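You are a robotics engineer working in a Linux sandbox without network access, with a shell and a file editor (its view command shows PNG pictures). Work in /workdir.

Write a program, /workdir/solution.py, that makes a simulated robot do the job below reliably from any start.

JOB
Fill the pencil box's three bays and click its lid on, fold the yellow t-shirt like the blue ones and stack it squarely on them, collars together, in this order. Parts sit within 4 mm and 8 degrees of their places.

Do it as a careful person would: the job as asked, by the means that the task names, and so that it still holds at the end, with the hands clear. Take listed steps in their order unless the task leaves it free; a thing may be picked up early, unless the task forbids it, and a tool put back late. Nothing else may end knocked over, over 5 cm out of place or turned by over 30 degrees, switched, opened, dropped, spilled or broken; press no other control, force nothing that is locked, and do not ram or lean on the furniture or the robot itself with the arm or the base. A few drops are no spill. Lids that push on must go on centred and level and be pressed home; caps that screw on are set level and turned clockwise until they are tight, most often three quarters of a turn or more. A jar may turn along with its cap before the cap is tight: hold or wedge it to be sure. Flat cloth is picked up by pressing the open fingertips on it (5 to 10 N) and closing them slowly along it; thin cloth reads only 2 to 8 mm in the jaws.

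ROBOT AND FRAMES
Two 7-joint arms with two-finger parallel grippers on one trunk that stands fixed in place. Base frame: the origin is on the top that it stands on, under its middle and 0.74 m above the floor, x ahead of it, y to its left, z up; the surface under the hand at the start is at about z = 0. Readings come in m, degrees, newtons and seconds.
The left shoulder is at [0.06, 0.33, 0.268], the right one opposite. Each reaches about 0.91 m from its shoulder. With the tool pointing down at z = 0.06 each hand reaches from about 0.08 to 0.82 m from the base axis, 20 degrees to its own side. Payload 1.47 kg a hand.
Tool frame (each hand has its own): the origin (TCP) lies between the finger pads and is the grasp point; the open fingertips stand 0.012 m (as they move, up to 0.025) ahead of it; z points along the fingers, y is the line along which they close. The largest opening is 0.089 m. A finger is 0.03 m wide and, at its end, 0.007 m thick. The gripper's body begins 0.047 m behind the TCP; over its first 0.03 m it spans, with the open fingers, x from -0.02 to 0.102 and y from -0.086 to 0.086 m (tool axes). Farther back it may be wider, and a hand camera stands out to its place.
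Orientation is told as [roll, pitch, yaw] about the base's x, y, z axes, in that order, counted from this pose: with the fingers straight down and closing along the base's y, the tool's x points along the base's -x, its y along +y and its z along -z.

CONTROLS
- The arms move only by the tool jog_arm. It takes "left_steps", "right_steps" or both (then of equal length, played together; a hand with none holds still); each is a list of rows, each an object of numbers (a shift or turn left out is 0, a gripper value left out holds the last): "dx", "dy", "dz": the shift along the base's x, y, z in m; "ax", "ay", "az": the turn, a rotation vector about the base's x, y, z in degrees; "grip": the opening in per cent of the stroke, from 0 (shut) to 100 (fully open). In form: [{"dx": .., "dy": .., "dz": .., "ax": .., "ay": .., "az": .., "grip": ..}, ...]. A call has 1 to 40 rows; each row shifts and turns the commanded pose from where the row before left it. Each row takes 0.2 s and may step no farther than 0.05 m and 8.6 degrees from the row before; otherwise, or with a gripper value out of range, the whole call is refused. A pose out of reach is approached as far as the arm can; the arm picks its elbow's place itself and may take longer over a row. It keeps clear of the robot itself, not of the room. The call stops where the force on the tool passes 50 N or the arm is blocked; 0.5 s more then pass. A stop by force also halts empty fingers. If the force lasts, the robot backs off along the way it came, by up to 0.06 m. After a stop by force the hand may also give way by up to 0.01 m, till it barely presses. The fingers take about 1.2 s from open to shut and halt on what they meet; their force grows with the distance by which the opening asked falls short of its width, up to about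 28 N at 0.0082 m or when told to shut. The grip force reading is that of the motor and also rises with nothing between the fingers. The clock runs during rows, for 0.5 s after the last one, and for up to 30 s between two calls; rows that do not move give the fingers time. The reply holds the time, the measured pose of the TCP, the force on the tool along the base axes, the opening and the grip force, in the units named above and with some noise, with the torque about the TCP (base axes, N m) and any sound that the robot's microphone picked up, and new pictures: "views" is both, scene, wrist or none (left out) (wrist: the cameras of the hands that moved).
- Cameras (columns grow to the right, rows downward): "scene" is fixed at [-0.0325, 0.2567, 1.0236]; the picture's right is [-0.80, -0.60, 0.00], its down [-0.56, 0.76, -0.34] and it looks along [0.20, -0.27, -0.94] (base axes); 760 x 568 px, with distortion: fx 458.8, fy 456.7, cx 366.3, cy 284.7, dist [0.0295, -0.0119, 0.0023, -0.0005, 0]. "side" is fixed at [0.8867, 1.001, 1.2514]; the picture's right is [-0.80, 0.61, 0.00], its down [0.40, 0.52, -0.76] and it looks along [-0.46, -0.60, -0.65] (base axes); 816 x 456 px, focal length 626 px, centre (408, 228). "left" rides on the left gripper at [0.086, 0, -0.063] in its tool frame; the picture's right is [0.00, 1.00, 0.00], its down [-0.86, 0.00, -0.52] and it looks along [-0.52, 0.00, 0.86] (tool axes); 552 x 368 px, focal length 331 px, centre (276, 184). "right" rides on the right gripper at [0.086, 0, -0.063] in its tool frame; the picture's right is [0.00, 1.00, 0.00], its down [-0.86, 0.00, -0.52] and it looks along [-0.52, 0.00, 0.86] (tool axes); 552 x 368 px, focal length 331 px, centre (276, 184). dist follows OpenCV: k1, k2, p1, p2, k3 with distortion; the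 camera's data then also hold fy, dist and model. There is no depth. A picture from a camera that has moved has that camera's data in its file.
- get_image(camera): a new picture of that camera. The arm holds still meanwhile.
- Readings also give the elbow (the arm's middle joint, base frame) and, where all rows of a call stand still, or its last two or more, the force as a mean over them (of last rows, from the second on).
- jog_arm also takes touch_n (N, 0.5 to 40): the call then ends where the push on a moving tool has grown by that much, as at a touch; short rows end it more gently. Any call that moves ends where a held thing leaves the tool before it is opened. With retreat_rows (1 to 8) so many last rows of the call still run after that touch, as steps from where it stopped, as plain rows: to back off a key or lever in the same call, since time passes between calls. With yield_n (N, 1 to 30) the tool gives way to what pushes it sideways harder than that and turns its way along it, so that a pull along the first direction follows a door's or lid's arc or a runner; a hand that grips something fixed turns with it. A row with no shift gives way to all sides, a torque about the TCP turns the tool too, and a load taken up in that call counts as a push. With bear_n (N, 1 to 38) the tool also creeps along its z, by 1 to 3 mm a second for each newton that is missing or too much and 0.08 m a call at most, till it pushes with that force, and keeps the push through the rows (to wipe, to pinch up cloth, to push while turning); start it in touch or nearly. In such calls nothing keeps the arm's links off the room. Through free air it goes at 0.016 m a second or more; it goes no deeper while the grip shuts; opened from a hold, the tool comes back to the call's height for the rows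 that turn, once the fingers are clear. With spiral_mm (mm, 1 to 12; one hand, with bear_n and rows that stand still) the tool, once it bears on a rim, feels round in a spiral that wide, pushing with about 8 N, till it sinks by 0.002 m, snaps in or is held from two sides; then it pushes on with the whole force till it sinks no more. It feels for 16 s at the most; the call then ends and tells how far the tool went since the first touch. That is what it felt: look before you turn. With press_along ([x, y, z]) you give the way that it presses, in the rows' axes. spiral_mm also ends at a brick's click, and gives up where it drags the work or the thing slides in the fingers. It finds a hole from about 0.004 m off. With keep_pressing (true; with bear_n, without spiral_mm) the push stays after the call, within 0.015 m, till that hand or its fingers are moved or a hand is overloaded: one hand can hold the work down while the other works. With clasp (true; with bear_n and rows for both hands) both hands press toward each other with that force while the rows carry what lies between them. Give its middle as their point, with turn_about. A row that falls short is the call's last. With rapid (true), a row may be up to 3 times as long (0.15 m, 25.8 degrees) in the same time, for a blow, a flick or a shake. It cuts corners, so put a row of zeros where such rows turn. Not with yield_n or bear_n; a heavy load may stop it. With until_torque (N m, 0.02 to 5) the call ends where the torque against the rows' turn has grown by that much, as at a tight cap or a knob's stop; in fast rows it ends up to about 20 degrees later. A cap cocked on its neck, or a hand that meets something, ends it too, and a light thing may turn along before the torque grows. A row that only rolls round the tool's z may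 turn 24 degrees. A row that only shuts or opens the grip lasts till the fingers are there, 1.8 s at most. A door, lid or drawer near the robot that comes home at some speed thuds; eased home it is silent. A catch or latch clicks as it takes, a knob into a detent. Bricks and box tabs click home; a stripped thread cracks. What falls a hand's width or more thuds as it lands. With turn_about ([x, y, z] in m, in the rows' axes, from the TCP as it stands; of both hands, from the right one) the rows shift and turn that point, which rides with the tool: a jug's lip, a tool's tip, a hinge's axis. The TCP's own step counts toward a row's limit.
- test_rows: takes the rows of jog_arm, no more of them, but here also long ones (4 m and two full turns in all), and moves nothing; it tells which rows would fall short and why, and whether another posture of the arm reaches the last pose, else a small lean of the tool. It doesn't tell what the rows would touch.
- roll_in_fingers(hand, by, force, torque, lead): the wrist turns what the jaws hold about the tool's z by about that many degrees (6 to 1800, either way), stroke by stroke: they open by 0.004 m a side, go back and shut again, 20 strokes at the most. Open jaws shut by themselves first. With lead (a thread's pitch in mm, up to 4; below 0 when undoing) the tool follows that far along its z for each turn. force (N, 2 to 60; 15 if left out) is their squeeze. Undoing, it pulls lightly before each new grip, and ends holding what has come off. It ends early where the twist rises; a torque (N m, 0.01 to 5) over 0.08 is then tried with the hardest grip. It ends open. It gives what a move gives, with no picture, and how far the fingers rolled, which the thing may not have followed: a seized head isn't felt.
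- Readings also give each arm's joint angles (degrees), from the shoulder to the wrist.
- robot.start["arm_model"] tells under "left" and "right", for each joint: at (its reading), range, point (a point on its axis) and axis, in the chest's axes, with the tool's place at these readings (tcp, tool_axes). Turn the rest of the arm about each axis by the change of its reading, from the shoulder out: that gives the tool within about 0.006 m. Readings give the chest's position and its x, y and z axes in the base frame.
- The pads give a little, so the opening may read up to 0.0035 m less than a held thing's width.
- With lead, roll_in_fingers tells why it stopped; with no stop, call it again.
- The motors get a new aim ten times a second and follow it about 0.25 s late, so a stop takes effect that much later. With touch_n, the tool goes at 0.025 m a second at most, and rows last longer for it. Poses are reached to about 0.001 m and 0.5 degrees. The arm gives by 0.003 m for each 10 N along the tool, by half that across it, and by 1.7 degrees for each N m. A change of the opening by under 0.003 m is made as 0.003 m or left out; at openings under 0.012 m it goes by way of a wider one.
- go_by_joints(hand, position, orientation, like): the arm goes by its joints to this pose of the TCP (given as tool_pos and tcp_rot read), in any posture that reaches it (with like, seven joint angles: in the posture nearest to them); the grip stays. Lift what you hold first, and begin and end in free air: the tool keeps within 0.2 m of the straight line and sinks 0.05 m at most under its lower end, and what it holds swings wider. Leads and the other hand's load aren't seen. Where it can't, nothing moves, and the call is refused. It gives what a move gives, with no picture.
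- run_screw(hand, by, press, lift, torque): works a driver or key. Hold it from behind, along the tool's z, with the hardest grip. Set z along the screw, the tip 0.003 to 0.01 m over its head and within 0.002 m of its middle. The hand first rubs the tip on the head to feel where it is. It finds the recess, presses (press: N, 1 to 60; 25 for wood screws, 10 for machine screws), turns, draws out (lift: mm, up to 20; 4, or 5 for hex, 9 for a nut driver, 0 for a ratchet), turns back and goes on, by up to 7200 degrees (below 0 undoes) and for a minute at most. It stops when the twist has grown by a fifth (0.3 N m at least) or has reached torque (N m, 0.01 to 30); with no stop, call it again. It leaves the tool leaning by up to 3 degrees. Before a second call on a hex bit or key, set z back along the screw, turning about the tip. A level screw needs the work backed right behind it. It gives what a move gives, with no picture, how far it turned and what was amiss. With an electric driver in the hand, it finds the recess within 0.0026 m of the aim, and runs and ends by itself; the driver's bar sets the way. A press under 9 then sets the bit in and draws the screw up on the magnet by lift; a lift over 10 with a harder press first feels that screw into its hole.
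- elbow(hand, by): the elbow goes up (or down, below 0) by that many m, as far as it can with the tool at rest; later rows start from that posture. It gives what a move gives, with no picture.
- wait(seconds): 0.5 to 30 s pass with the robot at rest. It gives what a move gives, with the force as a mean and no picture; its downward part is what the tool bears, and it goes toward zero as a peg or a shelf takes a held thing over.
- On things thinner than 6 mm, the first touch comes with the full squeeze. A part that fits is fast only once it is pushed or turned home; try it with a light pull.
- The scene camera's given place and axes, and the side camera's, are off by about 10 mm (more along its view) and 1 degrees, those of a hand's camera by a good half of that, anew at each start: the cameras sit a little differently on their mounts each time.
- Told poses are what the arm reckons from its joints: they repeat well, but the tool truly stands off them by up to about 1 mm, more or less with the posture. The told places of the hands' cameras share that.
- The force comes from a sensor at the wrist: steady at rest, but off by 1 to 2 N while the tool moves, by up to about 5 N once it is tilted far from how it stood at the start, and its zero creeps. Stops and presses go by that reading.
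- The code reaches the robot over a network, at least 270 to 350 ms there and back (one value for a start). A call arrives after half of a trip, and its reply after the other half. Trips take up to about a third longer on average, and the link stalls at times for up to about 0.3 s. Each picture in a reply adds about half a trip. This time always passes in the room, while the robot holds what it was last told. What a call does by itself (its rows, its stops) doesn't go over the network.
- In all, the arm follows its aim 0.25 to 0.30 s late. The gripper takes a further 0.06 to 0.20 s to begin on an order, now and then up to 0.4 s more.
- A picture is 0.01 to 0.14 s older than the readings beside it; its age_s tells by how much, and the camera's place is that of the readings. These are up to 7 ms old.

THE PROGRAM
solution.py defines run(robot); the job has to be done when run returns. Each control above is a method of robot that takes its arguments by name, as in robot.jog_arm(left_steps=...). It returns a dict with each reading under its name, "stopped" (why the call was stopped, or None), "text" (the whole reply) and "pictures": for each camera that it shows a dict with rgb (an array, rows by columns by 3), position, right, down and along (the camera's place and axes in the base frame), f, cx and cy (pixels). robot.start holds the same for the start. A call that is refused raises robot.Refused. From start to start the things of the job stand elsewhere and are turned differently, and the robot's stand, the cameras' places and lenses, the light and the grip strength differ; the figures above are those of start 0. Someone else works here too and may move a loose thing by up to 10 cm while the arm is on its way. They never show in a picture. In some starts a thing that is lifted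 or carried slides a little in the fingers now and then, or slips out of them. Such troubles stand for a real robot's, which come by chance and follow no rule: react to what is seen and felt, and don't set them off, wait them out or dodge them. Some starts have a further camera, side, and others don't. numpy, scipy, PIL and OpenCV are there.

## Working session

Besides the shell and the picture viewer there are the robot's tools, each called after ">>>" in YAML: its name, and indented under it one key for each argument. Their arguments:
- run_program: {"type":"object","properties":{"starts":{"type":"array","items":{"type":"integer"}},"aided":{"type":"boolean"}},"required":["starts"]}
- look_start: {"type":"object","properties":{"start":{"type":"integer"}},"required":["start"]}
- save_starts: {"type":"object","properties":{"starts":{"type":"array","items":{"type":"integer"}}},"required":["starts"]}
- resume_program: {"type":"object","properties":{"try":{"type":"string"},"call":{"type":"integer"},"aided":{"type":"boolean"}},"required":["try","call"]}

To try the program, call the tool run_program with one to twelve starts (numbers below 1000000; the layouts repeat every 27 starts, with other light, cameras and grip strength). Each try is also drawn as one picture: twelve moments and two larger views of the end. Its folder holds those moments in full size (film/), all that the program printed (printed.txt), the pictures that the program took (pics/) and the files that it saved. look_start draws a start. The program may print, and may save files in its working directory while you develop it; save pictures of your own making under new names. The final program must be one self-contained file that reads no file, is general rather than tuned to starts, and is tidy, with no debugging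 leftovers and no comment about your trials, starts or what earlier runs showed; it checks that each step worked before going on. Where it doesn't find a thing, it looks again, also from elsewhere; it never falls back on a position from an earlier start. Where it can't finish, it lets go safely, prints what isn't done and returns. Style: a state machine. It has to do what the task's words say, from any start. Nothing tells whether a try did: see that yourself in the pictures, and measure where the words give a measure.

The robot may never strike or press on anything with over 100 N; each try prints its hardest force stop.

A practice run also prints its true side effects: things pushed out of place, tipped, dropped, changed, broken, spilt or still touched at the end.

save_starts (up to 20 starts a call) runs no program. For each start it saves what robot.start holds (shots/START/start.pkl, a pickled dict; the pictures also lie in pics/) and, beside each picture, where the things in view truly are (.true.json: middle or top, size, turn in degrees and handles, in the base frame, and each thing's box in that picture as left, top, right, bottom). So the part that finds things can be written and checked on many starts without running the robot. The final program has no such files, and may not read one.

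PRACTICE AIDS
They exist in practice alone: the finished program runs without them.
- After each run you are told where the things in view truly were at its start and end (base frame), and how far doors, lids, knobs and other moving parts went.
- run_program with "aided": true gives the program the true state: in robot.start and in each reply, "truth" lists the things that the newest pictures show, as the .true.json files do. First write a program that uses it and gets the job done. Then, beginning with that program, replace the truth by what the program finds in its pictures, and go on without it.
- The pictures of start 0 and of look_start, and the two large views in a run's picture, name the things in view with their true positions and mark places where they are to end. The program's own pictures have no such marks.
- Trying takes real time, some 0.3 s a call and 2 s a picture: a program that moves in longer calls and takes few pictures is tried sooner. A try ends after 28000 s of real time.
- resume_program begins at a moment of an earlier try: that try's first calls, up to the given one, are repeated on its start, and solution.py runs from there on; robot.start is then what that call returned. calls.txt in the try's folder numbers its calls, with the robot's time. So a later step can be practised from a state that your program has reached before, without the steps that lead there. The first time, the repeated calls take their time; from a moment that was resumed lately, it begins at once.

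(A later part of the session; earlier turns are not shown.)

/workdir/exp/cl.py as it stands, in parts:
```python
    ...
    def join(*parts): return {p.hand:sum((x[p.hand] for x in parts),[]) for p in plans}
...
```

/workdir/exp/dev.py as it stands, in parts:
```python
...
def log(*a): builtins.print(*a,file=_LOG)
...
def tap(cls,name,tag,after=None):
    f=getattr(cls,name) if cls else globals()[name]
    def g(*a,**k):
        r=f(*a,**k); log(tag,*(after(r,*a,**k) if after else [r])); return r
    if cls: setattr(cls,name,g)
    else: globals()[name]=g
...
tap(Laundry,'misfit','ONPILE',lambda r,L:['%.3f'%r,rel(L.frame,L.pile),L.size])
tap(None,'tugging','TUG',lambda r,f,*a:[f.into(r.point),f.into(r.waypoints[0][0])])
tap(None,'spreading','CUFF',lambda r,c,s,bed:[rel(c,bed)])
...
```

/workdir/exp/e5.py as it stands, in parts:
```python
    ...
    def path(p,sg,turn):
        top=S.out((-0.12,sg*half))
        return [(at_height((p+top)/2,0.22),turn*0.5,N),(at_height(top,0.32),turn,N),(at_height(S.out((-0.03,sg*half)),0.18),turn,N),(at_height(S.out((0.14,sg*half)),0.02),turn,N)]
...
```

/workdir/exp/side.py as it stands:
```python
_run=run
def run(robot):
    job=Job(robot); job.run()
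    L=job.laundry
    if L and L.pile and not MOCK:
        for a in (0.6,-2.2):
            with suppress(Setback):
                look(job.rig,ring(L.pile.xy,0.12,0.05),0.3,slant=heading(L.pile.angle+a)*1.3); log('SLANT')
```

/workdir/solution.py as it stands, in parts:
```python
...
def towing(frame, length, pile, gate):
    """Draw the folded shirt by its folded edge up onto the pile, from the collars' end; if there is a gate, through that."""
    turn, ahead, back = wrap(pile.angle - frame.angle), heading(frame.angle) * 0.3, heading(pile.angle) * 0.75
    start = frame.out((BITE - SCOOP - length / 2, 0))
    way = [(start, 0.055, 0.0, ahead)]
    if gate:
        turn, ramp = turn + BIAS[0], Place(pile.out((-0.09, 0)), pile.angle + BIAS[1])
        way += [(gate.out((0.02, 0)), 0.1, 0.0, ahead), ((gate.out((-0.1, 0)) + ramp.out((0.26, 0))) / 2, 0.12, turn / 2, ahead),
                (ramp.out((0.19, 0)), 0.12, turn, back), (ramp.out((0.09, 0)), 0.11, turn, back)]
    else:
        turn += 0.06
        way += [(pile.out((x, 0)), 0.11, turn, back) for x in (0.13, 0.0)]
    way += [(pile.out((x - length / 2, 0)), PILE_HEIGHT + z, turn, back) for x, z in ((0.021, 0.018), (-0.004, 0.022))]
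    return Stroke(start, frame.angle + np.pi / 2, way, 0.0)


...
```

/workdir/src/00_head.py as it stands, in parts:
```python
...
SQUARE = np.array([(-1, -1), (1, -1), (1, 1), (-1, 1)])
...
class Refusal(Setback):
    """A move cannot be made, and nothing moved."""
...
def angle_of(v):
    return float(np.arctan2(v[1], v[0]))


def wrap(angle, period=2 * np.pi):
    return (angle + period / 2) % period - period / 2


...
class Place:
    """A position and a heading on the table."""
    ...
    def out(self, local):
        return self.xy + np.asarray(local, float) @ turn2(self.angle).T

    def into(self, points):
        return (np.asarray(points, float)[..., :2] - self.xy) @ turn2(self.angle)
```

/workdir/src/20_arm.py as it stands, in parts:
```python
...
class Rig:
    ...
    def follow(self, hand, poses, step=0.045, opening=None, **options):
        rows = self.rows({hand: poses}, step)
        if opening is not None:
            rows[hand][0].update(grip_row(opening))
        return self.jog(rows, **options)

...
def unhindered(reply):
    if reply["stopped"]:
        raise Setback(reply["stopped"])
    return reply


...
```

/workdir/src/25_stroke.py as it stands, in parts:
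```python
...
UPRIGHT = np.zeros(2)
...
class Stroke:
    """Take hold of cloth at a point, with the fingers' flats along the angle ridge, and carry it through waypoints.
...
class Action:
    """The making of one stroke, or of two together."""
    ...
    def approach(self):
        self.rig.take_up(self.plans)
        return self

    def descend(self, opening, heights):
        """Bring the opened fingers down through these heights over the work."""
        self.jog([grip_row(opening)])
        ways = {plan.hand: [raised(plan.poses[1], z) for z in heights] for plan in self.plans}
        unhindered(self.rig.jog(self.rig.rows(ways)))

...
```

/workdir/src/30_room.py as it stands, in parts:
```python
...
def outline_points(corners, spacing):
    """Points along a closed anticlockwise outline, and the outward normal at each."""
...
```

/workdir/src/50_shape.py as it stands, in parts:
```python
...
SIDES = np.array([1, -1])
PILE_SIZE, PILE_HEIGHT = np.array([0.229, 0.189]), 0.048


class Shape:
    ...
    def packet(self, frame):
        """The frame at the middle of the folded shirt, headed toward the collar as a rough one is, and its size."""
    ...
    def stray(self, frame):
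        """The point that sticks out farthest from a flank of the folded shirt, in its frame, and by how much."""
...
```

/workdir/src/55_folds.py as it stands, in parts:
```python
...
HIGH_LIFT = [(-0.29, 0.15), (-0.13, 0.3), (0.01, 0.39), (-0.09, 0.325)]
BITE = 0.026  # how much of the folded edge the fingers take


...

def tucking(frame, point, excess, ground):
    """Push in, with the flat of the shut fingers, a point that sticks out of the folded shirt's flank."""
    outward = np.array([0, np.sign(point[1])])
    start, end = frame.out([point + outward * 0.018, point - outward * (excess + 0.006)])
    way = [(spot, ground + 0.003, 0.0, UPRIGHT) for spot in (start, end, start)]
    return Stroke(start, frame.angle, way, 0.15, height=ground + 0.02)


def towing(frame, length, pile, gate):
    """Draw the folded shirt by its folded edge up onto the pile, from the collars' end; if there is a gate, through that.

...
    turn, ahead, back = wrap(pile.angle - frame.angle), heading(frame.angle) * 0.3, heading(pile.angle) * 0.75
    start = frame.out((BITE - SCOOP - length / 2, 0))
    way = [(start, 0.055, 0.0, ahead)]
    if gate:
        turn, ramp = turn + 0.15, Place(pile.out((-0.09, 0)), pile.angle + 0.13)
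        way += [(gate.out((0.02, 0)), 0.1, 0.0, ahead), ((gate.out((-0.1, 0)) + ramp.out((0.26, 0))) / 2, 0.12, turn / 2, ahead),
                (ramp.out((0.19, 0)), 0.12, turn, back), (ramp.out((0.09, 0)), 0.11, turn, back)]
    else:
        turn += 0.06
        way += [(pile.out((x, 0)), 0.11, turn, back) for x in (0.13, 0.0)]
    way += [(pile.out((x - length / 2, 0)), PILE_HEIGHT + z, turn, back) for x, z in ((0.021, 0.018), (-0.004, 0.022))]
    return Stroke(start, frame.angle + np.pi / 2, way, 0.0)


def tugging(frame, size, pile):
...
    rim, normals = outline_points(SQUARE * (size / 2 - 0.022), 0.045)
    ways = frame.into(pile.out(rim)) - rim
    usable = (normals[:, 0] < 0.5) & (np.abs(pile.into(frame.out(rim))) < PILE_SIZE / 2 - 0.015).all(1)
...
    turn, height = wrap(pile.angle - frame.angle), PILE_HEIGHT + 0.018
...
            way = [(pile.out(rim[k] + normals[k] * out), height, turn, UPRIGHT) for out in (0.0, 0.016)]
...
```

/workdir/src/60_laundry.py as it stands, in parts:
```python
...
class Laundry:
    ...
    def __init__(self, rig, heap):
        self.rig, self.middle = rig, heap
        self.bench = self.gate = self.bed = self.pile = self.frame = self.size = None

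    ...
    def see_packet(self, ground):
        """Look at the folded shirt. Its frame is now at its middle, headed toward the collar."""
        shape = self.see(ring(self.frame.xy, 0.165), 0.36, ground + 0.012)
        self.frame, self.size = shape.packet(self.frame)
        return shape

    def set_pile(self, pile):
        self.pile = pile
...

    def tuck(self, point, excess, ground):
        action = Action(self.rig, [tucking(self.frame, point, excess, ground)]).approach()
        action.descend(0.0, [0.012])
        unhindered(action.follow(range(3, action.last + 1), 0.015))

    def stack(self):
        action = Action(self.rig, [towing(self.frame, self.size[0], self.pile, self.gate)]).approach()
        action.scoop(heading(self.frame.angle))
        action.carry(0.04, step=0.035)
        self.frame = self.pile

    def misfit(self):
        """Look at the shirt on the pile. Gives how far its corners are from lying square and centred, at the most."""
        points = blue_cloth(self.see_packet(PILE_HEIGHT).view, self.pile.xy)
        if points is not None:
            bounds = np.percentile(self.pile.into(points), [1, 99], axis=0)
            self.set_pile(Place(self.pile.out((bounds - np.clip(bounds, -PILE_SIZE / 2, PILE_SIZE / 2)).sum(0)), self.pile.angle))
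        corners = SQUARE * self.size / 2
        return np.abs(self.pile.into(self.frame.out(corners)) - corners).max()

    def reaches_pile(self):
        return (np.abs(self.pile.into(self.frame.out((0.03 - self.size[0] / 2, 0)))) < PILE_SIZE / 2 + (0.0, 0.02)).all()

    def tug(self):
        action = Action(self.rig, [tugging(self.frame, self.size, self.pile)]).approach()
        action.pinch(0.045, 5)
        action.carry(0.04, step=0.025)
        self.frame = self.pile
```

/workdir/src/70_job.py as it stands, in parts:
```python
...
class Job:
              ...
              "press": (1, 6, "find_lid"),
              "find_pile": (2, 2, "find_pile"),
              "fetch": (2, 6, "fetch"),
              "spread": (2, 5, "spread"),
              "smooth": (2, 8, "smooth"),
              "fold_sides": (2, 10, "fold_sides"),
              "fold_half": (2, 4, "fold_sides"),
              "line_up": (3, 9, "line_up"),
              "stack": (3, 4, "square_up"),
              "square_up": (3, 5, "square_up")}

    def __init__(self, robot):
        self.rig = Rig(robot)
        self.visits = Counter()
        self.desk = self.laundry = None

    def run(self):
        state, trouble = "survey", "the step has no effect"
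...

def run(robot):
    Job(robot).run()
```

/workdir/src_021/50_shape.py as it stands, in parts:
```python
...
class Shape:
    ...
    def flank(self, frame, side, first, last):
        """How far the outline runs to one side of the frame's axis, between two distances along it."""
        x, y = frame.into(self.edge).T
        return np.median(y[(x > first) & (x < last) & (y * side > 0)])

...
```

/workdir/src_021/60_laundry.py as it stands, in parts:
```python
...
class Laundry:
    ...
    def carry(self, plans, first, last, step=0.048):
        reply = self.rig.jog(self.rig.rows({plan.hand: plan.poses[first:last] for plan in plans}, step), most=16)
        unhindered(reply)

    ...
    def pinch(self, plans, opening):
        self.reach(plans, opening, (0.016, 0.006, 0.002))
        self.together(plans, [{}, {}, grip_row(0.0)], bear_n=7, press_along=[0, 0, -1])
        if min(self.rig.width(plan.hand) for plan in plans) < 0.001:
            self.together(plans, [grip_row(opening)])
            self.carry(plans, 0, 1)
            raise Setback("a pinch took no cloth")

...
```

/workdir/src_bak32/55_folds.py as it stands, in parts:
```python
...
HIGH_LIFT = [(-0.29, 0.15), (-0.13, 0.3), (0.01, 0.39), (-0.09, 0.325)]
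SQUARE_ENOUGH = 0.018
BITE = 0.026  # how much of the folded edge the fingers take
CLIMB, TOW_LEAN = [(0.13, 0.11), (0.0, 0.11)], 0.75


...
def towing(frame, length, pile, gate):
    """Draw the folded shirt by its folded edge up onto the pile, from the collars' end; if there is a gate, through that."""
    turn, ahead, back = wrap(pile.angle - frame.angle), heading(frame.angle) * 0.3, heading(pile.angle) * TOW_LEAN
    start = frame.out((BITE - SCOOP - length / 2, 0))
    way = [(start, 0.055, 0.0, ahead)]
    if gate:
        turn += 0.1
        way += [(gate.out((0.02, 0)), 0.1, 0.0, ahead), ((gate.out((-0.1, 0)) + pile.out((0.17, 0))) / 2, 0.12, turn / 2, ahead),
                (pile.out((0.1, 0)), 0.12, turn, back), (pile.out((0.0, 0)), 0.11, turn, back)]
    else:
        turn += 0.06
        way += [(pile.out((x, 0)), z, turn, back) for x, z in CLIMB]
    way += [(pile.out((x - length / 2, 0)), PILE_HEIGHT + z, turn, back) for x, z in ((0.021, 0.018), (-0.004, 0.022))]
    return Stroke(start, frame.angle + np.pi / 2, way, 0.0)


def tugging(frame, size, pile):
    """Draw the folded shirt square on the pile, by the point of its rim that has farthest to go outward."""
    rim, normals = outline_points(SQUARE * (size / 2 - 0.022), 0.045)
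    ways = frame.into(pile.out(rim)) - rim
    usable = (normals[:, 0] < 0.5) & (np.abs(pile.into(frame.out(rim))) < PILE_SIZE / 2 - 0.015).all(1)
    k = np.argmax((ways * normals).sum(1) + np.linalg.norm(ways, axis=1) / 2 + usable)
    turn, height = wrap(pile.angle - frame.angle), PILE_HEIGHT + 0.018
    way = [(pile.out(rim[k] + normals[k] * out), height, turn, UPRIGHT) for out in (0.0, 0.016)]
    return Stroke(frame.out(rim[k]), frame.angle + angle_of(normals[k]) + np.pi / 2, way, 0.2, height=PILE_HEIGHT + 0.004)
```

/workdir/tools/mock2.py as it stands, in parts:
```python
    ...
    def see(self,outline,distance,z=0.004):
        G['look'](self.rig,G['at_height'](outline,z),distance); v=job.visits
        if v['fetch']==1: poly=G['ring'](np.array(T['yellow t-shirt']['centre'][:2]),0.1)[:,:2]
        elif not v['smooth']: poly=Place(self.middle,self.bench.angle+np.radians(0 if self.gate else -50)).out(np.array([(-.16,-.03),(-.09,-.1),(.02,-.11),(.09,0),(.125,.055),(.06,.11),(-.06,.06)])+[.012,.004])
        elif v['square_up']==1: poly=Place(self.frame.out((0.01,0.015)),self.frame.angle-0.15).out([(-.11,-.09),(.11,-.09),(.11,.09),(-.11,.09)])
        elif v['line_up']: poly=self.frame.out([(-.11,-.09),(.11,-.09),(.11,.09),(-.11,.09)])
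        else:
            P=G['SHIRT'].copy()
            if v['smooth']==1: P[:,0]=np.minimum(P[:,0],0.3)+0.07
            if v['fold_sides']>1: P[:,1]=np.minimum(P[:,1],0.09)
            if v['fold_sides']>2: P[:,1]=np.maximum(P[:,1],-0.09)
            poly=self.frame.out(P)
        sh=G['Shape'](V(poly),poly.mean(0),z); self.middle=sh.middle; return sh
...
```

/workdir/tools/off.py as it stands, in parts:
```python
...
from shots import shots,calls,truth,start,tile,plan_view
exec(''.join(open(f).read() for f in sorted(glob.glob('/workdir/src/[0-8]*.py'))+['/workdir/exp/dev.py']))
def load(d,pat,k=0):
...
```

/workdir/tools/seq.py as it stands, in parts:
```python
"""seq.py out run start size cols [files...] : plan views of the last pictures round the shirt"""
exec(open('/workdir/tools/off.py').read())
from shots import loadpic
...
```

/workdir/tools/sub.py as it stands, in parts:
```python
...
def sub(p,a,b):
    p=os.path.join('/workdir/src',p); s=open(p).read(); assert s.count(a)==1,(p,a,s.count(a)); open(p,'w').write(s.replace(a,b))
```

```bash
cd /workdir && cat tools/sub.py && cat > /tmp/e1.py <<'EOF'
import sys; sys.path.insert(0,'/workdir/tools')
from sub import sub
sub('55_folds.py','''SQUARE_ENOUGH = 0.018
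BITE = 0.026  # how much of the folded edge the fingers take
BIAS = [0.15, 0.13]
''','''BITE = 0.026  # how much of the folded edge the fingers take
''')
sub('55_folds.py','''    """Draw the folded shirt by its folded edge up onto the pile, from the collars' end; if there is a gate, through that."""
''','''    """Draw the folded shirt by its folded edge up onto the pile, from the collars' end; if there is a gate, through that.

    The trailing end lags in a bend, so the hand swings wide and turns a little farther than the shirt is to."""
''')
sub('55_folds.py','turn + BIAS[0], Place(pile.out((-0.09, 0)), pile.angle + BIAS[1])','turn + 0.15, Place(pile.out((-0.09, 0)), pile.angle + 0.13)')
sub('55_folds.py','''    """Draw the folded shirt square on the pile, by the point of its rim that has farthest to go outward."""
    rim, normals = outline_points(SQUARE * (size / 2 - 0.022), 0.045)
    ways = frame.into(pile.out(rim)) - rim
    usable = (normals[:, 0] < 0.5) & (np.abs(pile.into(frame.out(rim))) < PILE_SIZE / 2 - 0.015).all(1)
    k = np.argmax((ways * normals).sum(1) + np.linalg.norm(ways, axis=1) / 2 + usable)
    turn, height = wrap(pile.angle - frame.angle), PILE_HEIGHT + 0.018
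    way = [(pile.out(rim[k] + normals[k] * out), height, turn, UPRIGHT) for out in (0.0, 0.016)]
    return Stroke(frame.out(rim[k]), frame.angle + angle_of(normals[k]) + np.pi / 2, way, 0.2, height=PILE_HEIGHT + 0.004)
''','''    """Ways to draw the folded shirt square on the pile, by the points of its rim that have farthest to go outward."""
    rim, normals = outline_points(SQUARE * (size / 2 - 0.022), 0.045)
    ways = frame.into(pile.out(rim)) - rim
    usable = (normals[:, 0] < 0.5) & (np.abs(pile.into(frame.out(rim))) < PILE_SIZE / 2 - 0.015).all(1)
    merit = (ways * normals).sum(1) + np.linalg.norm(ways, axis=1) / 2
    turn, height = wrap(pile.angle - frame.angle), PILE_HEIGHT + 0.018
    for k in np.argsort(-merit - usable)[:4]:
        if merit[k] > 0:
            way = [(pile.out(rim[k] + normals[k] * out), height, turn, UPRIGHT) for out in (0.0, 0.016)]
            yield Stroke(frame.out(rim[k]), frame.angle + angle_of(normals[k]) + np.pi / 2, way, 0.2, height=PILE_HEIGHT + 0.004)
''')
EOF
cd src && python3 /tmp/e1.py; cd ..; cat src/00_head.py; sed -n 1,60p src/22_look.py
```

```text
import os
def sub(p,a,b):
    p=os.path.join('/workdir/src',p); s=open(p).read(); assert s.count(a)==1,(p,a,s.count(a)); open(p,'w').write(s.replace(a,b))
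"""Fill and close the pencil box, then fold the yellow t-shirt and stack it on the blue ones."""
from collections import Counter
from contextlib import contextmanager, suppress
from copy import copy
from functools import cached_property
from itertools import product

import cv2
import numpy as np
from scipy import ndimage, optimize
from scipy.spatial.transform import Rotation

HANDS = ("left", "right")
UP = np.array([0.0, 0.0, 1.0])
SQUARE = np.array([(-1, -1), (1, -1), (1, 1), (-1, 1)])


class Setback(Exception):
    """A step did not work out; the state machine decides what follows."""


class Refusal(Setback):
    """A move cannot be made, and nothing moved."""


# ---------------------------------------------------------------- geometry

def unit(v):
    v = np.asarray(v, float)
    return v / max(np.linalg.norm(v), 1e-12)


def heading(angle):
    return np.array([np.cos(angle), np.sin(angle)])


def angle_of(v):
    return float(np.arctan2(v[1], v[0]))


def wrap(angle, period=2 * np.pi):
    return (angle + period / 2) % period - period / 2


def turn2(angle):
    c, s = np.cos(angle), np.sin(angle)
    return np.array([[c, -s], [s, c]])


def turn3(vector):
    return Rotation.from_rotvec(vector).as_matrix()


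def at_height(xy, z):
    xy = np.asarray(xy, float)[..., :2]
    return np.concatenate([xy, np.broadcast_to(z, xy.shape[:-1])[..., None]], -1)


def tool_axes(camera_side, lean=(0.0, 0.0)):
    """Fingers down, the camera toward the angle camera_side, the fingertips tipped toward lean (radians)."""
    down = turn3(np.multiply.outer(camera_side, UP)) @ np.diag([1.0, -1.0, -1.0])
    return turn3(np.cross(at_height(lean, 0.0), UP)) @ down


def twist(start, end):
    """The rotation vector from one set of axes to another."""
    return Rotation.from_matrix(end @ np.swapaxes(start, -1, -2)).as_rotvec()


def steps_between(start, end, step, turn_step):
    shift = np.linalg.norm(end[0] - start[0], axis=-1).max()
    turn = np.linalg.norm(twist(start[1], end[1]), axis=-1).max()
    return int(max(1, np.ceil(shift / step), np.ceil(turn / turn_step)))


def between(start, end, count):
    """Evenly spaced poses after start, up to and including end."""
    turn = twist(start[1], end[1])
    return [(start[0] + (end[0] - start[0]) * f, turn3(turn * f) @ start[1]) for f in np.arange(1, count + 1) / count]


def segment_distance(points, a, b):
    a, b = np.asarray(a, float), np.asarray(b, float)
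    f = np.clip((points - a) @ (b - a) / max((b - a) @ (b - a), 1e-12), 0, 1)
    return np.linalg.norm(points - a - f[..., None] * (b - a), axis=-1)


class Place:
    """A position and a heading on the table."""

    def __init__(self, xy, angle):
        self.xy = np.array(xy[:2], float)
        self.angle = float(angle)

    def out(self, local):
        return self.xy + np.asarray(local, float) @ turn2(self.angle).T

    def into(self, points):
        return (np.asarray(points, float)[..., :2] - self.xy) @ turn2(self.angle)


# ---------------------------------------------------------------- looking

SLANTS = [(0.0, 0.0), (0.35, 0.1), (-0.15, -0.35)]  # from straight above, and two ways round glare and shadow


def ring(middle, radius, z=0.0):
    return at_height(middle + heading(np.radians(np.arange(0, 360, 45))).T * radius, z)


def hidden_share(eyes, points, posts):
    """For each eye, the share of the points that the mast or an arm's column hides."""
    steps = np.linspace(0.02, 0.9, 24)[:, None, None, None]
    probes = points[None] + (eyes[:, None] - points[None]) * steps
    return np.any([(segment_distance(probes, a, b) < radius).any(0) for a, b, radius in posts], 0).mean(1)


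def plan_look(rig, hand, points, distance, slant=(0.0, 0.0), side=None):
    """A pose from which the hand's camera sees the points, near the wished distance, slant and camera side."""
    middle = (points.min(0) + points.max(0)) / 2
    offsets = np.array([[0.0, 0.0]] + [heading(a) * size for size in (0.18, 0.4) for a in np.radians(np.arange(0, 360, 45))])
    ways = at_height(offsets + slant, 1.0)
    ways /= np.linalg.norm(ways, axis=1, keepdims=True)
    way_cost = 4 * (offsets ** 2).sum(1) + 10 * hidden_share(middle + ways * distance, points, rig.posts())
    way, scale, roll = (g.ravel() for g in np.meshgrid(np.arange(len(ways)), [1.0, 1.12, 0.9], np.radians(np.arange(0, 360, 30))))
    roll = roll + (side or 0.0)
    eyes = middle + ways[way] * distance * scale[:, None]
    axes = tool_axes(roll, -ways[way, :2]) @ turn3([0, np.radians(27), 0])
    local = np.einsum("nab,nka->nkb", axes @ CAMERA_AXES, points[None] - eyes[:, None])
    margin = picture_margin(local[..., :2] / local[..., 2:] * 331 + [276, 184])
    cost = way_cost[way] + 2 * np.abs(scale - 1) + np.maximum(12 - margin, 0).max(1) / 12
    if side is not None:
        cost += np.abs(wrap(roll - side))
    best = None
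    for batch in np.split(np.argsort(cost), [40, 140, 320]):
        plan = rig.plan(hand, (eyes[batch] - axes[batch] @ CAMERA_PLACE, axes[batch], cost[batch], roll[batch]))
        best = plan if plan and not (best and best.cost < plan.cost) else best
        if best and best.cost < cost[batch[-1]] + 1.0:
            break
    return best


def look(rig, points, distance, hands=HANDS, **wishes):
    """Take a picture of the points with the hand that sees them best."""
    points = np.asarray(points, float)
    plans = [plan for plan in (plan_look(rig, hand, points, distance, **wishes) for hand in hands) if plan]
    if not plans:
        raise Refusal("no hand can look there")
    plan = min(plans, key=lambda p: p.cost)
    position, axes = plan.poses[0]
    middle = (points.min(0) + points.max(0)) / 2
    sight = position + axes @ CAMERA_PLACE, middle, np.linalg.norm(points - middle, axis=1).max() + 0.03
    rig.stand_clear(other_hand(plan.hand), plan.postures, sight)
    rig.travel(plan)
    rig.jog({plan.hand: [grip_row(WIDE_OPEN)]})
    return rig.picture(plan.hand)
```

```bash
cd /workdir && cat > /tmp/e2.py <<'EOF'
import sys; sys.path.insert(0,'/workdir/tools')
from sub import sub
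sub('60_laundry.py','''    def tuck(self, point, excess, ground):
        action = Action(self.rig, [tucking(self.frame, point, excess, ground)]).approach()
        action.descend(0.0, [0.012])
        unhindered(action.follow(range(3, action.last + 1), 0.015))

''','')
sub('60_laundry.py','''    def tug(self):
        action = Action(self.rig, [tugging(self.frame, self.size, self.pile)]).approach()
        action.pinch(0.045, 5)
        action.carry(0.04, step=0.025)
        self.frame = self.pile
''','''    def tug(self):
        for stroke in tugging(self.frame, self.size, self.pile):
            with suppress(Refusal):
                action = Action(self.rig, [stroke]).approach()
                break
        else:
            raise Refusal("no hand reaches the shirt's rim")
        action.pinch(0.045, 5)
        action.carry(0.04, step=0.025)
        self.frame = self.pile

    def tuck(self):
        action = Action(self.rig, [tucking(self.frame, self.stray, self.excess)]).approach()
        action.descend(0.0, [0.012])
        unhindered(action.follow(range(3, action.last + 1), 0.015))
''')
sub('60_laundry.py','''        self.frame, self.size = shape.packet(self.frame)
        return shape
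''','''        self.frame, self.size = shape.packet(self.frame)
        self.stray, self.excess = shape.stray(self.frame)
        return shape
''')
sub('60_laundry.py','self.frame = self.size = None','self.frame = self.size = self.stray = self.excess = None')
sub('55_folds.py','''def tucking(frame, point, excess, ground):
    """Push in, with the flat of the shut fingers, a point that sticks out of the folded shirt's flank."""
    outward = np.array([0, np.sign(point[1])])
    start, end = frame.out([point + outward * 0.018, point - outward * (excess + 0.006)])
    way = [(spot, ground + 0.003, 0.0, UPRIGHT) for spot in (start, end, start)]
    return Stroke(start, frame.angle, way, 0.15, height=ground + 0.02)


''','')
open('/workdir/src/55_folds.py','a').write('''

def tucking(frame, point, excess):
    """Push in, with the flat of the shut fingers, a point that sticks out of the stacked shirt's flank."""
    outward = np.array([0, np.sign(point[1])])
    start, end = frame.out([point + outward * 0.018, point - outward * (excess + 0.006)])
    way = [(spot, PILE_HEIGHT + 0.003, 0.0, UPRIGHT) for spot in (start, end, start)]
    return Stroke(start, frame.angle, way, 0.15, height=PILE_HEIGHT + 0.02)
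''')
sub('70_job.py','''              "stack": (3, 4, "square_up"),
              "square_up": (3, 5, "square_up")}''','''              "stack": (3, 4, "inspect"),
              "inspect": (3, 14, "inspect"),
              "square_up": (3, 4, "inspect"),
              "tuck_in": (3, 3, "inspect")}''')
s=open('/workdir/src/70_job.py').read()
a=s.index('    def stack(self):'); b=s.index('def run(robot)')
s=s[:a]+'''    def stack(self):
        self.laundry.stack()
        return "inspect"

    def inspect(self):
        """Measure the shirt on the pile, and mend what is not well within the limits while there are tries left."""
        laundry = self.laundry
        misfit = laundry.misfit()
        if misfit > EDGE_LIMIT and not laundry.reaches_pile():
            return "line_up"
        for state, share in (("square_up", misfit / EDGE_LIMIT), ("tuck_in", laundry.excess / STRAY_LIMIT)):
            if share > 0.7 and self.visits[state] < self.STATES[state][1]:
                return state
        faults = {"is not folded to their size": np.abs(laundry.size - PILE_SIZE).max() > EDGE_LIMIT,
                  "does not lie square": misfit > EDGE_LIMIT, "a part of it sticks out": laundry.excess > STRAY_LIMIT}
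        faults = " and ".join(fault for fault, found in faults.items() if found)
        print("Not done: the yellow t-shirt lies on the blue ones, but %s." % faults if faults else "Done.")
        return "done"

    def square_up(self):
        self.laundry.tug()
        return "inspect"

    def tuck_in(self):
        self.laundry.tuck()
        return "inspect"


'''+s[b:]
open('/workdir/src/70_job.py','w').write(s)
sub('50_shape.py','''PILE_SIZE, PILE_HEIGHT = np.array([0.229, 0.189]), 0.048
''','''PILE_SIZE, PILE_HEIGHT = np.array([0.229, 0.189]), 0.048
EDGE_LIMIT, STRAY_LIMIT = 0.025, 0.015  # how far a neat shirt may be off the pile's edges, and a part of it stick out
''')
s=open('/workdir/exp/dev.py').read()
s=s.replace("tap(None,'tugging','TUG',lambda r,f,*a:[f.into(r.point),f.into(r.waypoints[0][0])])","""_tg=tugging
def tugging(f,*a):
    for r in _tg(f,*a):
        log('TUG',f.into(r.point),f.into(r.waypoints[0][0])); yield r""")
open('/workdir/exp/dev.py','w').write(s)
s=open('/workdir/tools/mock2.py').read()
s=s.replace("elif v['square_up']==1:","""elif v['inspect'] in (2,3):
            sd=5-2*v['inspect']; X=float(os.environ.get('X',0))
            poly=self.frame.out(np.array([(-.11,-.09),(.11,-.09),(.11,.09),(X+.015,.09),(X,.107),(X-.015,.09),(-.11,.09)])*(1,sd))
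        elif v['inspect']==1:""")
open('/workdir/tools/mock2.py','w').write(s)
EOF
python3 /tmp/e2.py; grep -n "SQUARE_ENOUGH\|BIAS" src/*.py exp/dev.py; ./b.sh exp/side.py; grep -h STRAY runs/03*/log.txt; nproc; time python3 tools/mock2.py 26 2>&1 | cut -c1-170 | tail -40
```

```text
STRAY 0.0053 [-0.01   0.094]
STRAY 0.0066 [0.007 0.095]
STRAY 0.0124 [0.005 0.102]
STRAY 0.0081 [0.001 0.097]
STRAY 0.0067 [0.001 0.095]
STRAY 0.0163 [-0.003  0.106]
STRAY 0.0057 [0.001 0.096]
2
PLANS [('l', 0.2, 0, [0, 9, 22, 32, 32, 32]), ('r', 0.6, 0, [12, 15, 26, 39, 39, 39])]
STATE fold_sides 3 call 84 real 22 t 162.9
STATE fold_half 1 call 88 real 23 t 167.9
HALF [0.38  0.077] 0.192
HALF [ 0.381 -0.076] 0.192
PLANS [('r', 0.4, 0, [23, 23, 29, 36, 32, 17]), ('l', 2.3, -14, [23, 29, 32, 36, 36, 40])]
STATE line_up 1 call 102 real 26 t 198.8
PACKET (0.422, 0.076, 29.9) [0.221 0.181] 1.000 True
STRAY 0.0009 [0.006 0.091]
PLANS [('l', 0.1, 0, [0, 0])]
STATE line_up 2 call 117 real 27 t 225.4
PACKET (0.261, -0.100, 10.4) [0.221 0.181] 1.000 True
STRAY 0.0010 [-0.08  0.09]
STATE stack 1 call 127 real 27 t 239.3
PLANS [('r', 2.4, 0, [12, 12, 17, 5, 32, 39, 46, 46])]
STATE inspect 1 call 136 real 28 t 257.1
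PACKET (-0.170, -0.083, -53.6) [0.221 0.18 ] 1.000 True
STRAY 0.0008 [-0.   -0.09]
ONPILE 0.031 (0.010, 0.014, -8.6) [0.221 0.18 ]
STATE square_up 1 call 139 real 28 t 261.3
TUG [-0.059 -0.068] [-0.056 -0.091]
PLANS [('r', 0.1, 0, [0, 0, 0])]
STATE inspect 2 call 146 real 29 t 273.1
PACKET (-0.187, -0.086, -44.6) [0.221 0.185] 0.985 True
STRAY 0.0162 [0.002 0.106]
ONPILE 0.001 (-0.000, -0.000, 0.4) [0.221 0.185]
STATE tuck_in 1 call 149 real 29 t 278.0
SETBACK tuck_in the hands cannot reach the work as it lies
STATE inspect 3 call 149 real 29 t 278.0
PACKET (-0.189, -0.088, -45.1) [0.221 0.184] 0.991 True
STRAY 0.0155 [ 0.    -0.105]
ONPILE 0.002 (0.000, -0.002, -0.1) [0.221 0.184]
STATE tuck_in 2 call 152 real 29 t 280.7
PLANS [('r', 0.1, 0, [0, 0, 0, 0])]
STATE inspect 4 call 156 real 30 t 289.8
PACKET (-0.189, -0.088, -45.0) [0.221 0.182] 1.000 True
STRAY 0.0000 [0.055 0.09 ]
ONPILE 0.003 (0.000, -0.003, 0.0) [0.221 0.182]
Done.
cpu 30.12765336036682
real	0m30.537s
user	0m30.152s
sys	0m0.324s
```

```bash
cd /workdir && (python3 tools/mock2.py 0 1 2 3 4 5 6 7 8 9 10 11 12 > /tmp/m_a.txt 2>&1 & python3 tools/mock2.py 13 14 15 16 17 18 19 20 21 22 23 24 25 > /tmp/m_b.txt 2>&1; wait); cat /tmp/m_a.txt /tmp/m_b.txt | grep -E "=====|SETBACK|ERROR|Done|Not done|NOFOLLOW|Error" | cut -c1-120 | paste -sd' ' | sed 's/=====/\n/g'
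```

```text
 0 NOFOLLOW left 0.00 NOFOLLOW left 0.00 NOFOLLOW left 0.00 NOFOLLOW left 0.00 NOFOLLOW left 0.00 NOFOLLOW left 0.00 NOFOLLOW left 0.00 NOFOLLOW left 0.00 NOFOLLOW left 0.00 NOFOLLOW left 0.00 NOFOLLOW left 0.00 NOFOLLOW left 0.00 NOFOLLOW left 0.00 NOFOLLOW left 0.00 SETBACK stack the left arm did not come into its posture Not done: stack it squarely on the blue ones (line_up: the left arm did not come into its posture). 
 1 Done. 
 2 NOFOLLOW left 0.00 NOFOLLOW left 0.00 NOFOLLOW left 0.00 NOFOLLOW left 0.00 NOFOLLOW left 0.00 NOFOLLOW left 0.00 NOFOLLOW left 0.00 NOFOLLOW left 0.00 NOFOLLOW left 0.00 NOFOLLOW left 0.00 NOFOLLOW left 0.00 NOFOLLOW left 0.00 NOFOLLOW left 0.00 SETBACK spread the left arm did not come into its posture NOFOLLOW right 0.00 NOFOLLOW right 0.00 NOFOLLOW right 0.00 NOFOLLOW right 0.00 NOFOLLOW right 0.00 NOFOLLOW right 0.00 NOFOLLOW right 0.00 NOFOLLOW right 0.00 NOFOLLOW right 0.00 NOFOLLOW right 0.00 SETBACK fold_sides the right arm did not come into its posture Done. 
 3 NOFOLLOW right 0.00 NOFOLLOW right 0.00 NOFOLLOW right 0.00 NOFOLLOW right 0.00 NOFOLLOW right 0.00 NOFOLLOW right 0.00 NOFOLLOW right 0.00 NOFOLLOW right 0.00 NOFOLLOW right 0.00 NOFOLLOW right 0.00 NOFOLLOW right 0.00 NOFOLLOW right 0.00 NOFOLLOW right 0.00 SETBACK fold_sides the right arm did not come into its posture NOFOLLOW left 0.00 NOFOLLOW left 0.00 NOFOLLOW left 0.00 NOFOLLOW left 0.00 NOFOLLOW left 0.00 NOFOLLOW left 0.00 NOFOLLOW left 0.00 NOFOLLOW left 0.00 NOFOLLOW left 0.00 NOFOLLOW left 0.00 NOFOLLOW left 0.00 NOFOLLOW left 0.00 NOFOLLOW left 0.00 NOFOLLOW left 0.00 SETBACK stack the left arm did not come into its posture Not done: stack it squarely on the blue ones (line_up: the left arm did not come into its posture). 
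 4 NOFOLLOW right 0.00 NOFOLLOW right 0.00 NOFOLLOW right 0.00 NOFOLLOW right 0.00 NOFOLLOW right 0.00 NOFOLLOW right 0.00 NOFOLLOW right 0.00 NOFOLLOW right 0.00 NOFOLLOW right 0.00 NOFOLLOW right 0.00 NOFOLLOW right 0.00 SETBACK fold_sides the right arm did not come into its posture Done. 
 5 NOFOLLOW right 0.14 NOFOLLOW right 0.14 NOFOLLOW right 0.14 NOFOLLOW right 0.14 NOFOLLOW right 0.14 NOFOLLOW right 0.14 NOFOLLOW right 0.14 NOFOLLOW right 0.14 NOFOLLOW right 0.14 NOFOLLOW right 0.14 NOFOLLOW right 0.14 NOFOLLOW right 0.14 SETBACK smooth the right arm did not come into its posture NOFOLLOW right 0.00 NOFOLLOW right 0.00 NOFOLLOW right 0.00 NOFOLLOW right 0.00 NOFOLLOW right 0.00 NOFOLLOW right 0.00 NOFOLLOW right 0.00 NOFOLLOW right 0.00 NOFOLLOW right 0.00 NOFOLLOW right 0.00 NOFOLLOW right 0.00 NOFOLLOW right 0.00 NOFOLLOW right 0.00 SETBACK fold_sides the right arm did not come into its posture Done. 
 6 NOFOLLOW right 0.00 NOFOLLOW right 0.00 NOFOLLOW right 0.00 NOFOLLOW right 0.00 NOFOLLOW right 0.00 NOFOLLOW right 0.00 NOFOLLOW right 0.00 NOFOLLOW right 0.00 NOFOLLOW right 0.00 NOFOLLOW right 0.00 NOFOLLOW right 0.00 NOFOLLOW right 0.00 SETBACK fold_sides the right arm did not come into its posture NOFOLLOW left 0.00 NOFOLLOW left 0.00 NOFOLLOW left 0.00 NOFOLLOW left 0.00 NOFOLLOW left 0.00 NOFOLLOW left 0.00 NOFOLLOW left 0.00 NOFOLLOW left 0.00 NOFOLLOW left 0.00 NOFOLLOW left 0.00 NOFOLLOW left 0.00 NOFOLLOW left 0.00 NOFOLLOW left 0.00 NOFOLLOW left 0.00 SETBACK stack the left arm did not come into its posture Not done: stack it squarely on the blue ones (line_up: the left arm did not come into its posture). 
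 7 Done. 
 8 NOFOLLOW left 0.00 NOFOLLOW left 0.00 NOFOLLOW left 0.00 NOFOLLOW left 0.00 NOFOLLOW left 0.00 NOFOLLOW left 0.00 NOFOLLOW left 0.00 NOFOLLOW left 0.00 NOFOLLOW left 0.00 NOFOLLOW left 0.00 SETBACK stack the left arm did not come into its posture Not done: stack it squarely on the blue ones (line_up: the left arm did not come into its posture). 
 9 NOFOLLOW left 0.00 NOFOLLOW left 0.00 NOFOLLOW left 0.00 NOFOLLOW left 0.00 NOFOLLOW left 0.00 NOFOLLOW left 0.00 NOFOLLOW left 0.00 NOFOLLOW left 0.00 NOFOLLOW left 0.00 NOFOLLOW left 0.00 NOFOLLOW left 0.00 NOFOLLOW left 0.00 NOFOLLOW left 0.00 NOFOLLOW left 0.00 SETBACK stack the left arm did not come into its posture Not done: stack it squarely on the blue ones (line_up: the left arm did not come into its posture). 
 10 NOFOLLOW right 0.00 NOFOLLOW right 0.00 NOFOLLOW right 0.00 NOFOLLOW right 0.00 NOFOLLOW right 0.00 NOFOLLOW right 0.00 NOFOLLOW right 0.00 NOFOLLOW right 0.00 NOFOLLOW right 0.00 NOFOLLOW right 0.00 NOFOLLOW right 0.00 SETBACK fold_sides the right arm did not come into its posture Done. 
 11 NOFOLLOW right 0.00 NOFOLLOW right 0.00 NOFOLLOW right 0.00 NOFOLLOW right 0.00 NOFOLLOW right 0.00 NOFOLLOW right 0.00 NOFOLLOW right 0.00 NOFOLLOW right 0.00 NOFOLLOW right 0.00 NOFOLLOW right 0.00 NOFOLLOW right 0.00 NOFOLLOW right 0.00 SETBACK fold_sides the right arm did not come into its posture NOFOLLOW left 0.00 NOFOLLOW left 0.00 NOFOLLOW left 0.00 NOFOLLOW left 0.00 NOFOLLOW left 0.00 NOFOLLOW left 0.00 NOFOLLOW left 0.00 NOFOLLOW left 0.00 NOFOLLOW left 0.00 NOFOLLOW left 0.00 NOFOLLOW left 0.00 NOFOLLOW left 0.00 NOFOLLOW left 0.00 NOFOLLOW left 0.00 SETBACK stack the left arm did not come into its posture Not done: stack it squarely on the blue ones (line_up: the left arm did not come into its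 posture). 
 12 Done. 
 13 Done. 
 14 NOFOLLOW right 0.00 NOFOLLOW right 0.00 NOFOLLOW right 0.00 NOFOLLOW right 0.00 NOFOLLOW right 0.00 NOFOLLOW right 0.00 NOFOLLOW right 0.00 NOFOLLOW right 0.00 NOFOLLOW right 0.00 NOFOLLOW right 0.00 NOFOLLOW right 0.00 NOFOLLOW right 0.00 SETBACK fold_sides the right arm did not come into its posture NOFOLLOW left 0.00 NOFOLLOW left 0.00 NOFOLLOW left 0.00 NOFOLLOW left 0.00 NOFOLLOW left 0.00 NOFOLLOW left 0.00 NOFOLLOW left 0.00 NOFOLLOW left 0.00 NOFOLLOW left 0.00 NOFOLLOW left 0.00 NOFOLLOW left 0.00 NOFOLLOW left 0.00 NOFOLLOW left 0.00 NOFOLLOW left 0.00 SETBACK stack the left arm did not come into its posture Not done: stack it squarely on the blue ones (line_up: the left arm did not come into its posture). 
 15 Done. 
 16 Done. 
 17 Done. 
 18 NOFOLLOW right 0.00 NOFOLLOW right 0.00 NOFOLLOW right 0.00 NOFOLLOW right 0.00 NOFOLLOW right 0.00 NOFOLLOW right 0.00 NOFOLLOW right 0.00 NOFOLLOW right 0.00 NOFOLLOW right 0.00 NOFOLLOW right 0.00 NOFOLLOW right 0.00 NOFOLLOW right 0.00 NOFOLLOW right 0.00 NOFOLLOW right 0.00 SETBACK fold_sides the right arm did not come into its posture Done. 
 19 Done. 
 20 NOFOLLOW right 0.00 NOFOLLOW right 0.00 NOFOLLOW right 0.00 NOFOLLOW right 0.00 NOFOLLOW right 0.00 NOFOLLOW right 0.00 NOFOLLOW right 0.00 NOFOLLOW right 0.00 NOFOLLOW right 0.00 NOFOLLOW right 0.00 NOFOLLOW right 0.00 SETBACK fold_sides the right arm did not come into its posture Done. 
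 21 NOFOLLOW right 0.00 NOFOLLOW right 0.00 NOFOLLOW right 0.00 NOFOLLOW right 0.00 NOFOLLOW right 0.00 NOFOLLOW right 0.00 NOFOLLOW right 0.00 NOFOLLOW right 0.00 NOFOLLOW right 0.00 NOFOLLOW right 0.00 NOFOLLOW right 0.00 NOFOLLOW right 0.00 SETBACK fold_sides the right arm did not come into its posture Done. 
 22 Done. 
 23 NOFOLLOW left 0.00 NOFOLLOW left 0.00 NOFOLLOW left 0.00 NOFOLLOW left 0.00 NOFOLLOW left 0.00 NOFOLLOW left 0.00 NOFOLLOW left 0.00 NOFOLLOW left 0.00 NOFOLLOW left 0.00 NOFOLLOW left 0.00 NOFOLLOW left 0.00 NOFOLLOW left 0.00 NOFOLLOW left 0.00 SETBACK fetch the left arm did not come into its posture NOFOLLOW left 0.00 NOFOLLOW left 0.00 NOFOLLOW left 0.00 NOFOLLOW left 0.00 NOFOLLOW left 0.00 NOFOLLOW left 0.00 NOFOLLOW left 0.00 NOFOLLOW left 0.00 NOFOLLOW left 0.00 NOFOLLOW left 0.00 NOFOLLOW left 0.00 NOFOLLOW left 0.00 NOFOLLOW left 0.00 NOFOLLOW left 0.00 SETBACK fold_half the left arm did not come into its posture NOFOLLOW left 0.00 NOFOLLOW left 0.00 NOFOLLOW left 0.00 NOFOLLOW left 0.00 NOFOLLOW left 0.00 NOFOLLOW left 0.00 NOFOLLOW left 0.00 NOFOLLOW left 0.00 NOFOLLOW left 0.00 NOFOLLOW left 0.00 NOFOLLOW left 0.00 NOFOLLOW left 0.00 NOFOLLOW left 0.00 SETBACK fold_half the left arm did not come into its posture Done. 
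 24 NOFOLLOW right 0.00 NOFOLLOW right 0.00 NOFOLLOW right 0.00 NOFOLLOW right 0.00 NOFOLLOW right 0.00 NOFOLLOW right 0.00 NOFOLLOW right 0.00 NOFOLLOW right 0.00 NOFOLLOW right 0.00 NOFOLLOW right 0.00 NOFOLLOW right 0.00 NOFOLLOW right 0.00 SETBACK fold_sides the right arm did not come into its posture Done. 
 25 Done.
```

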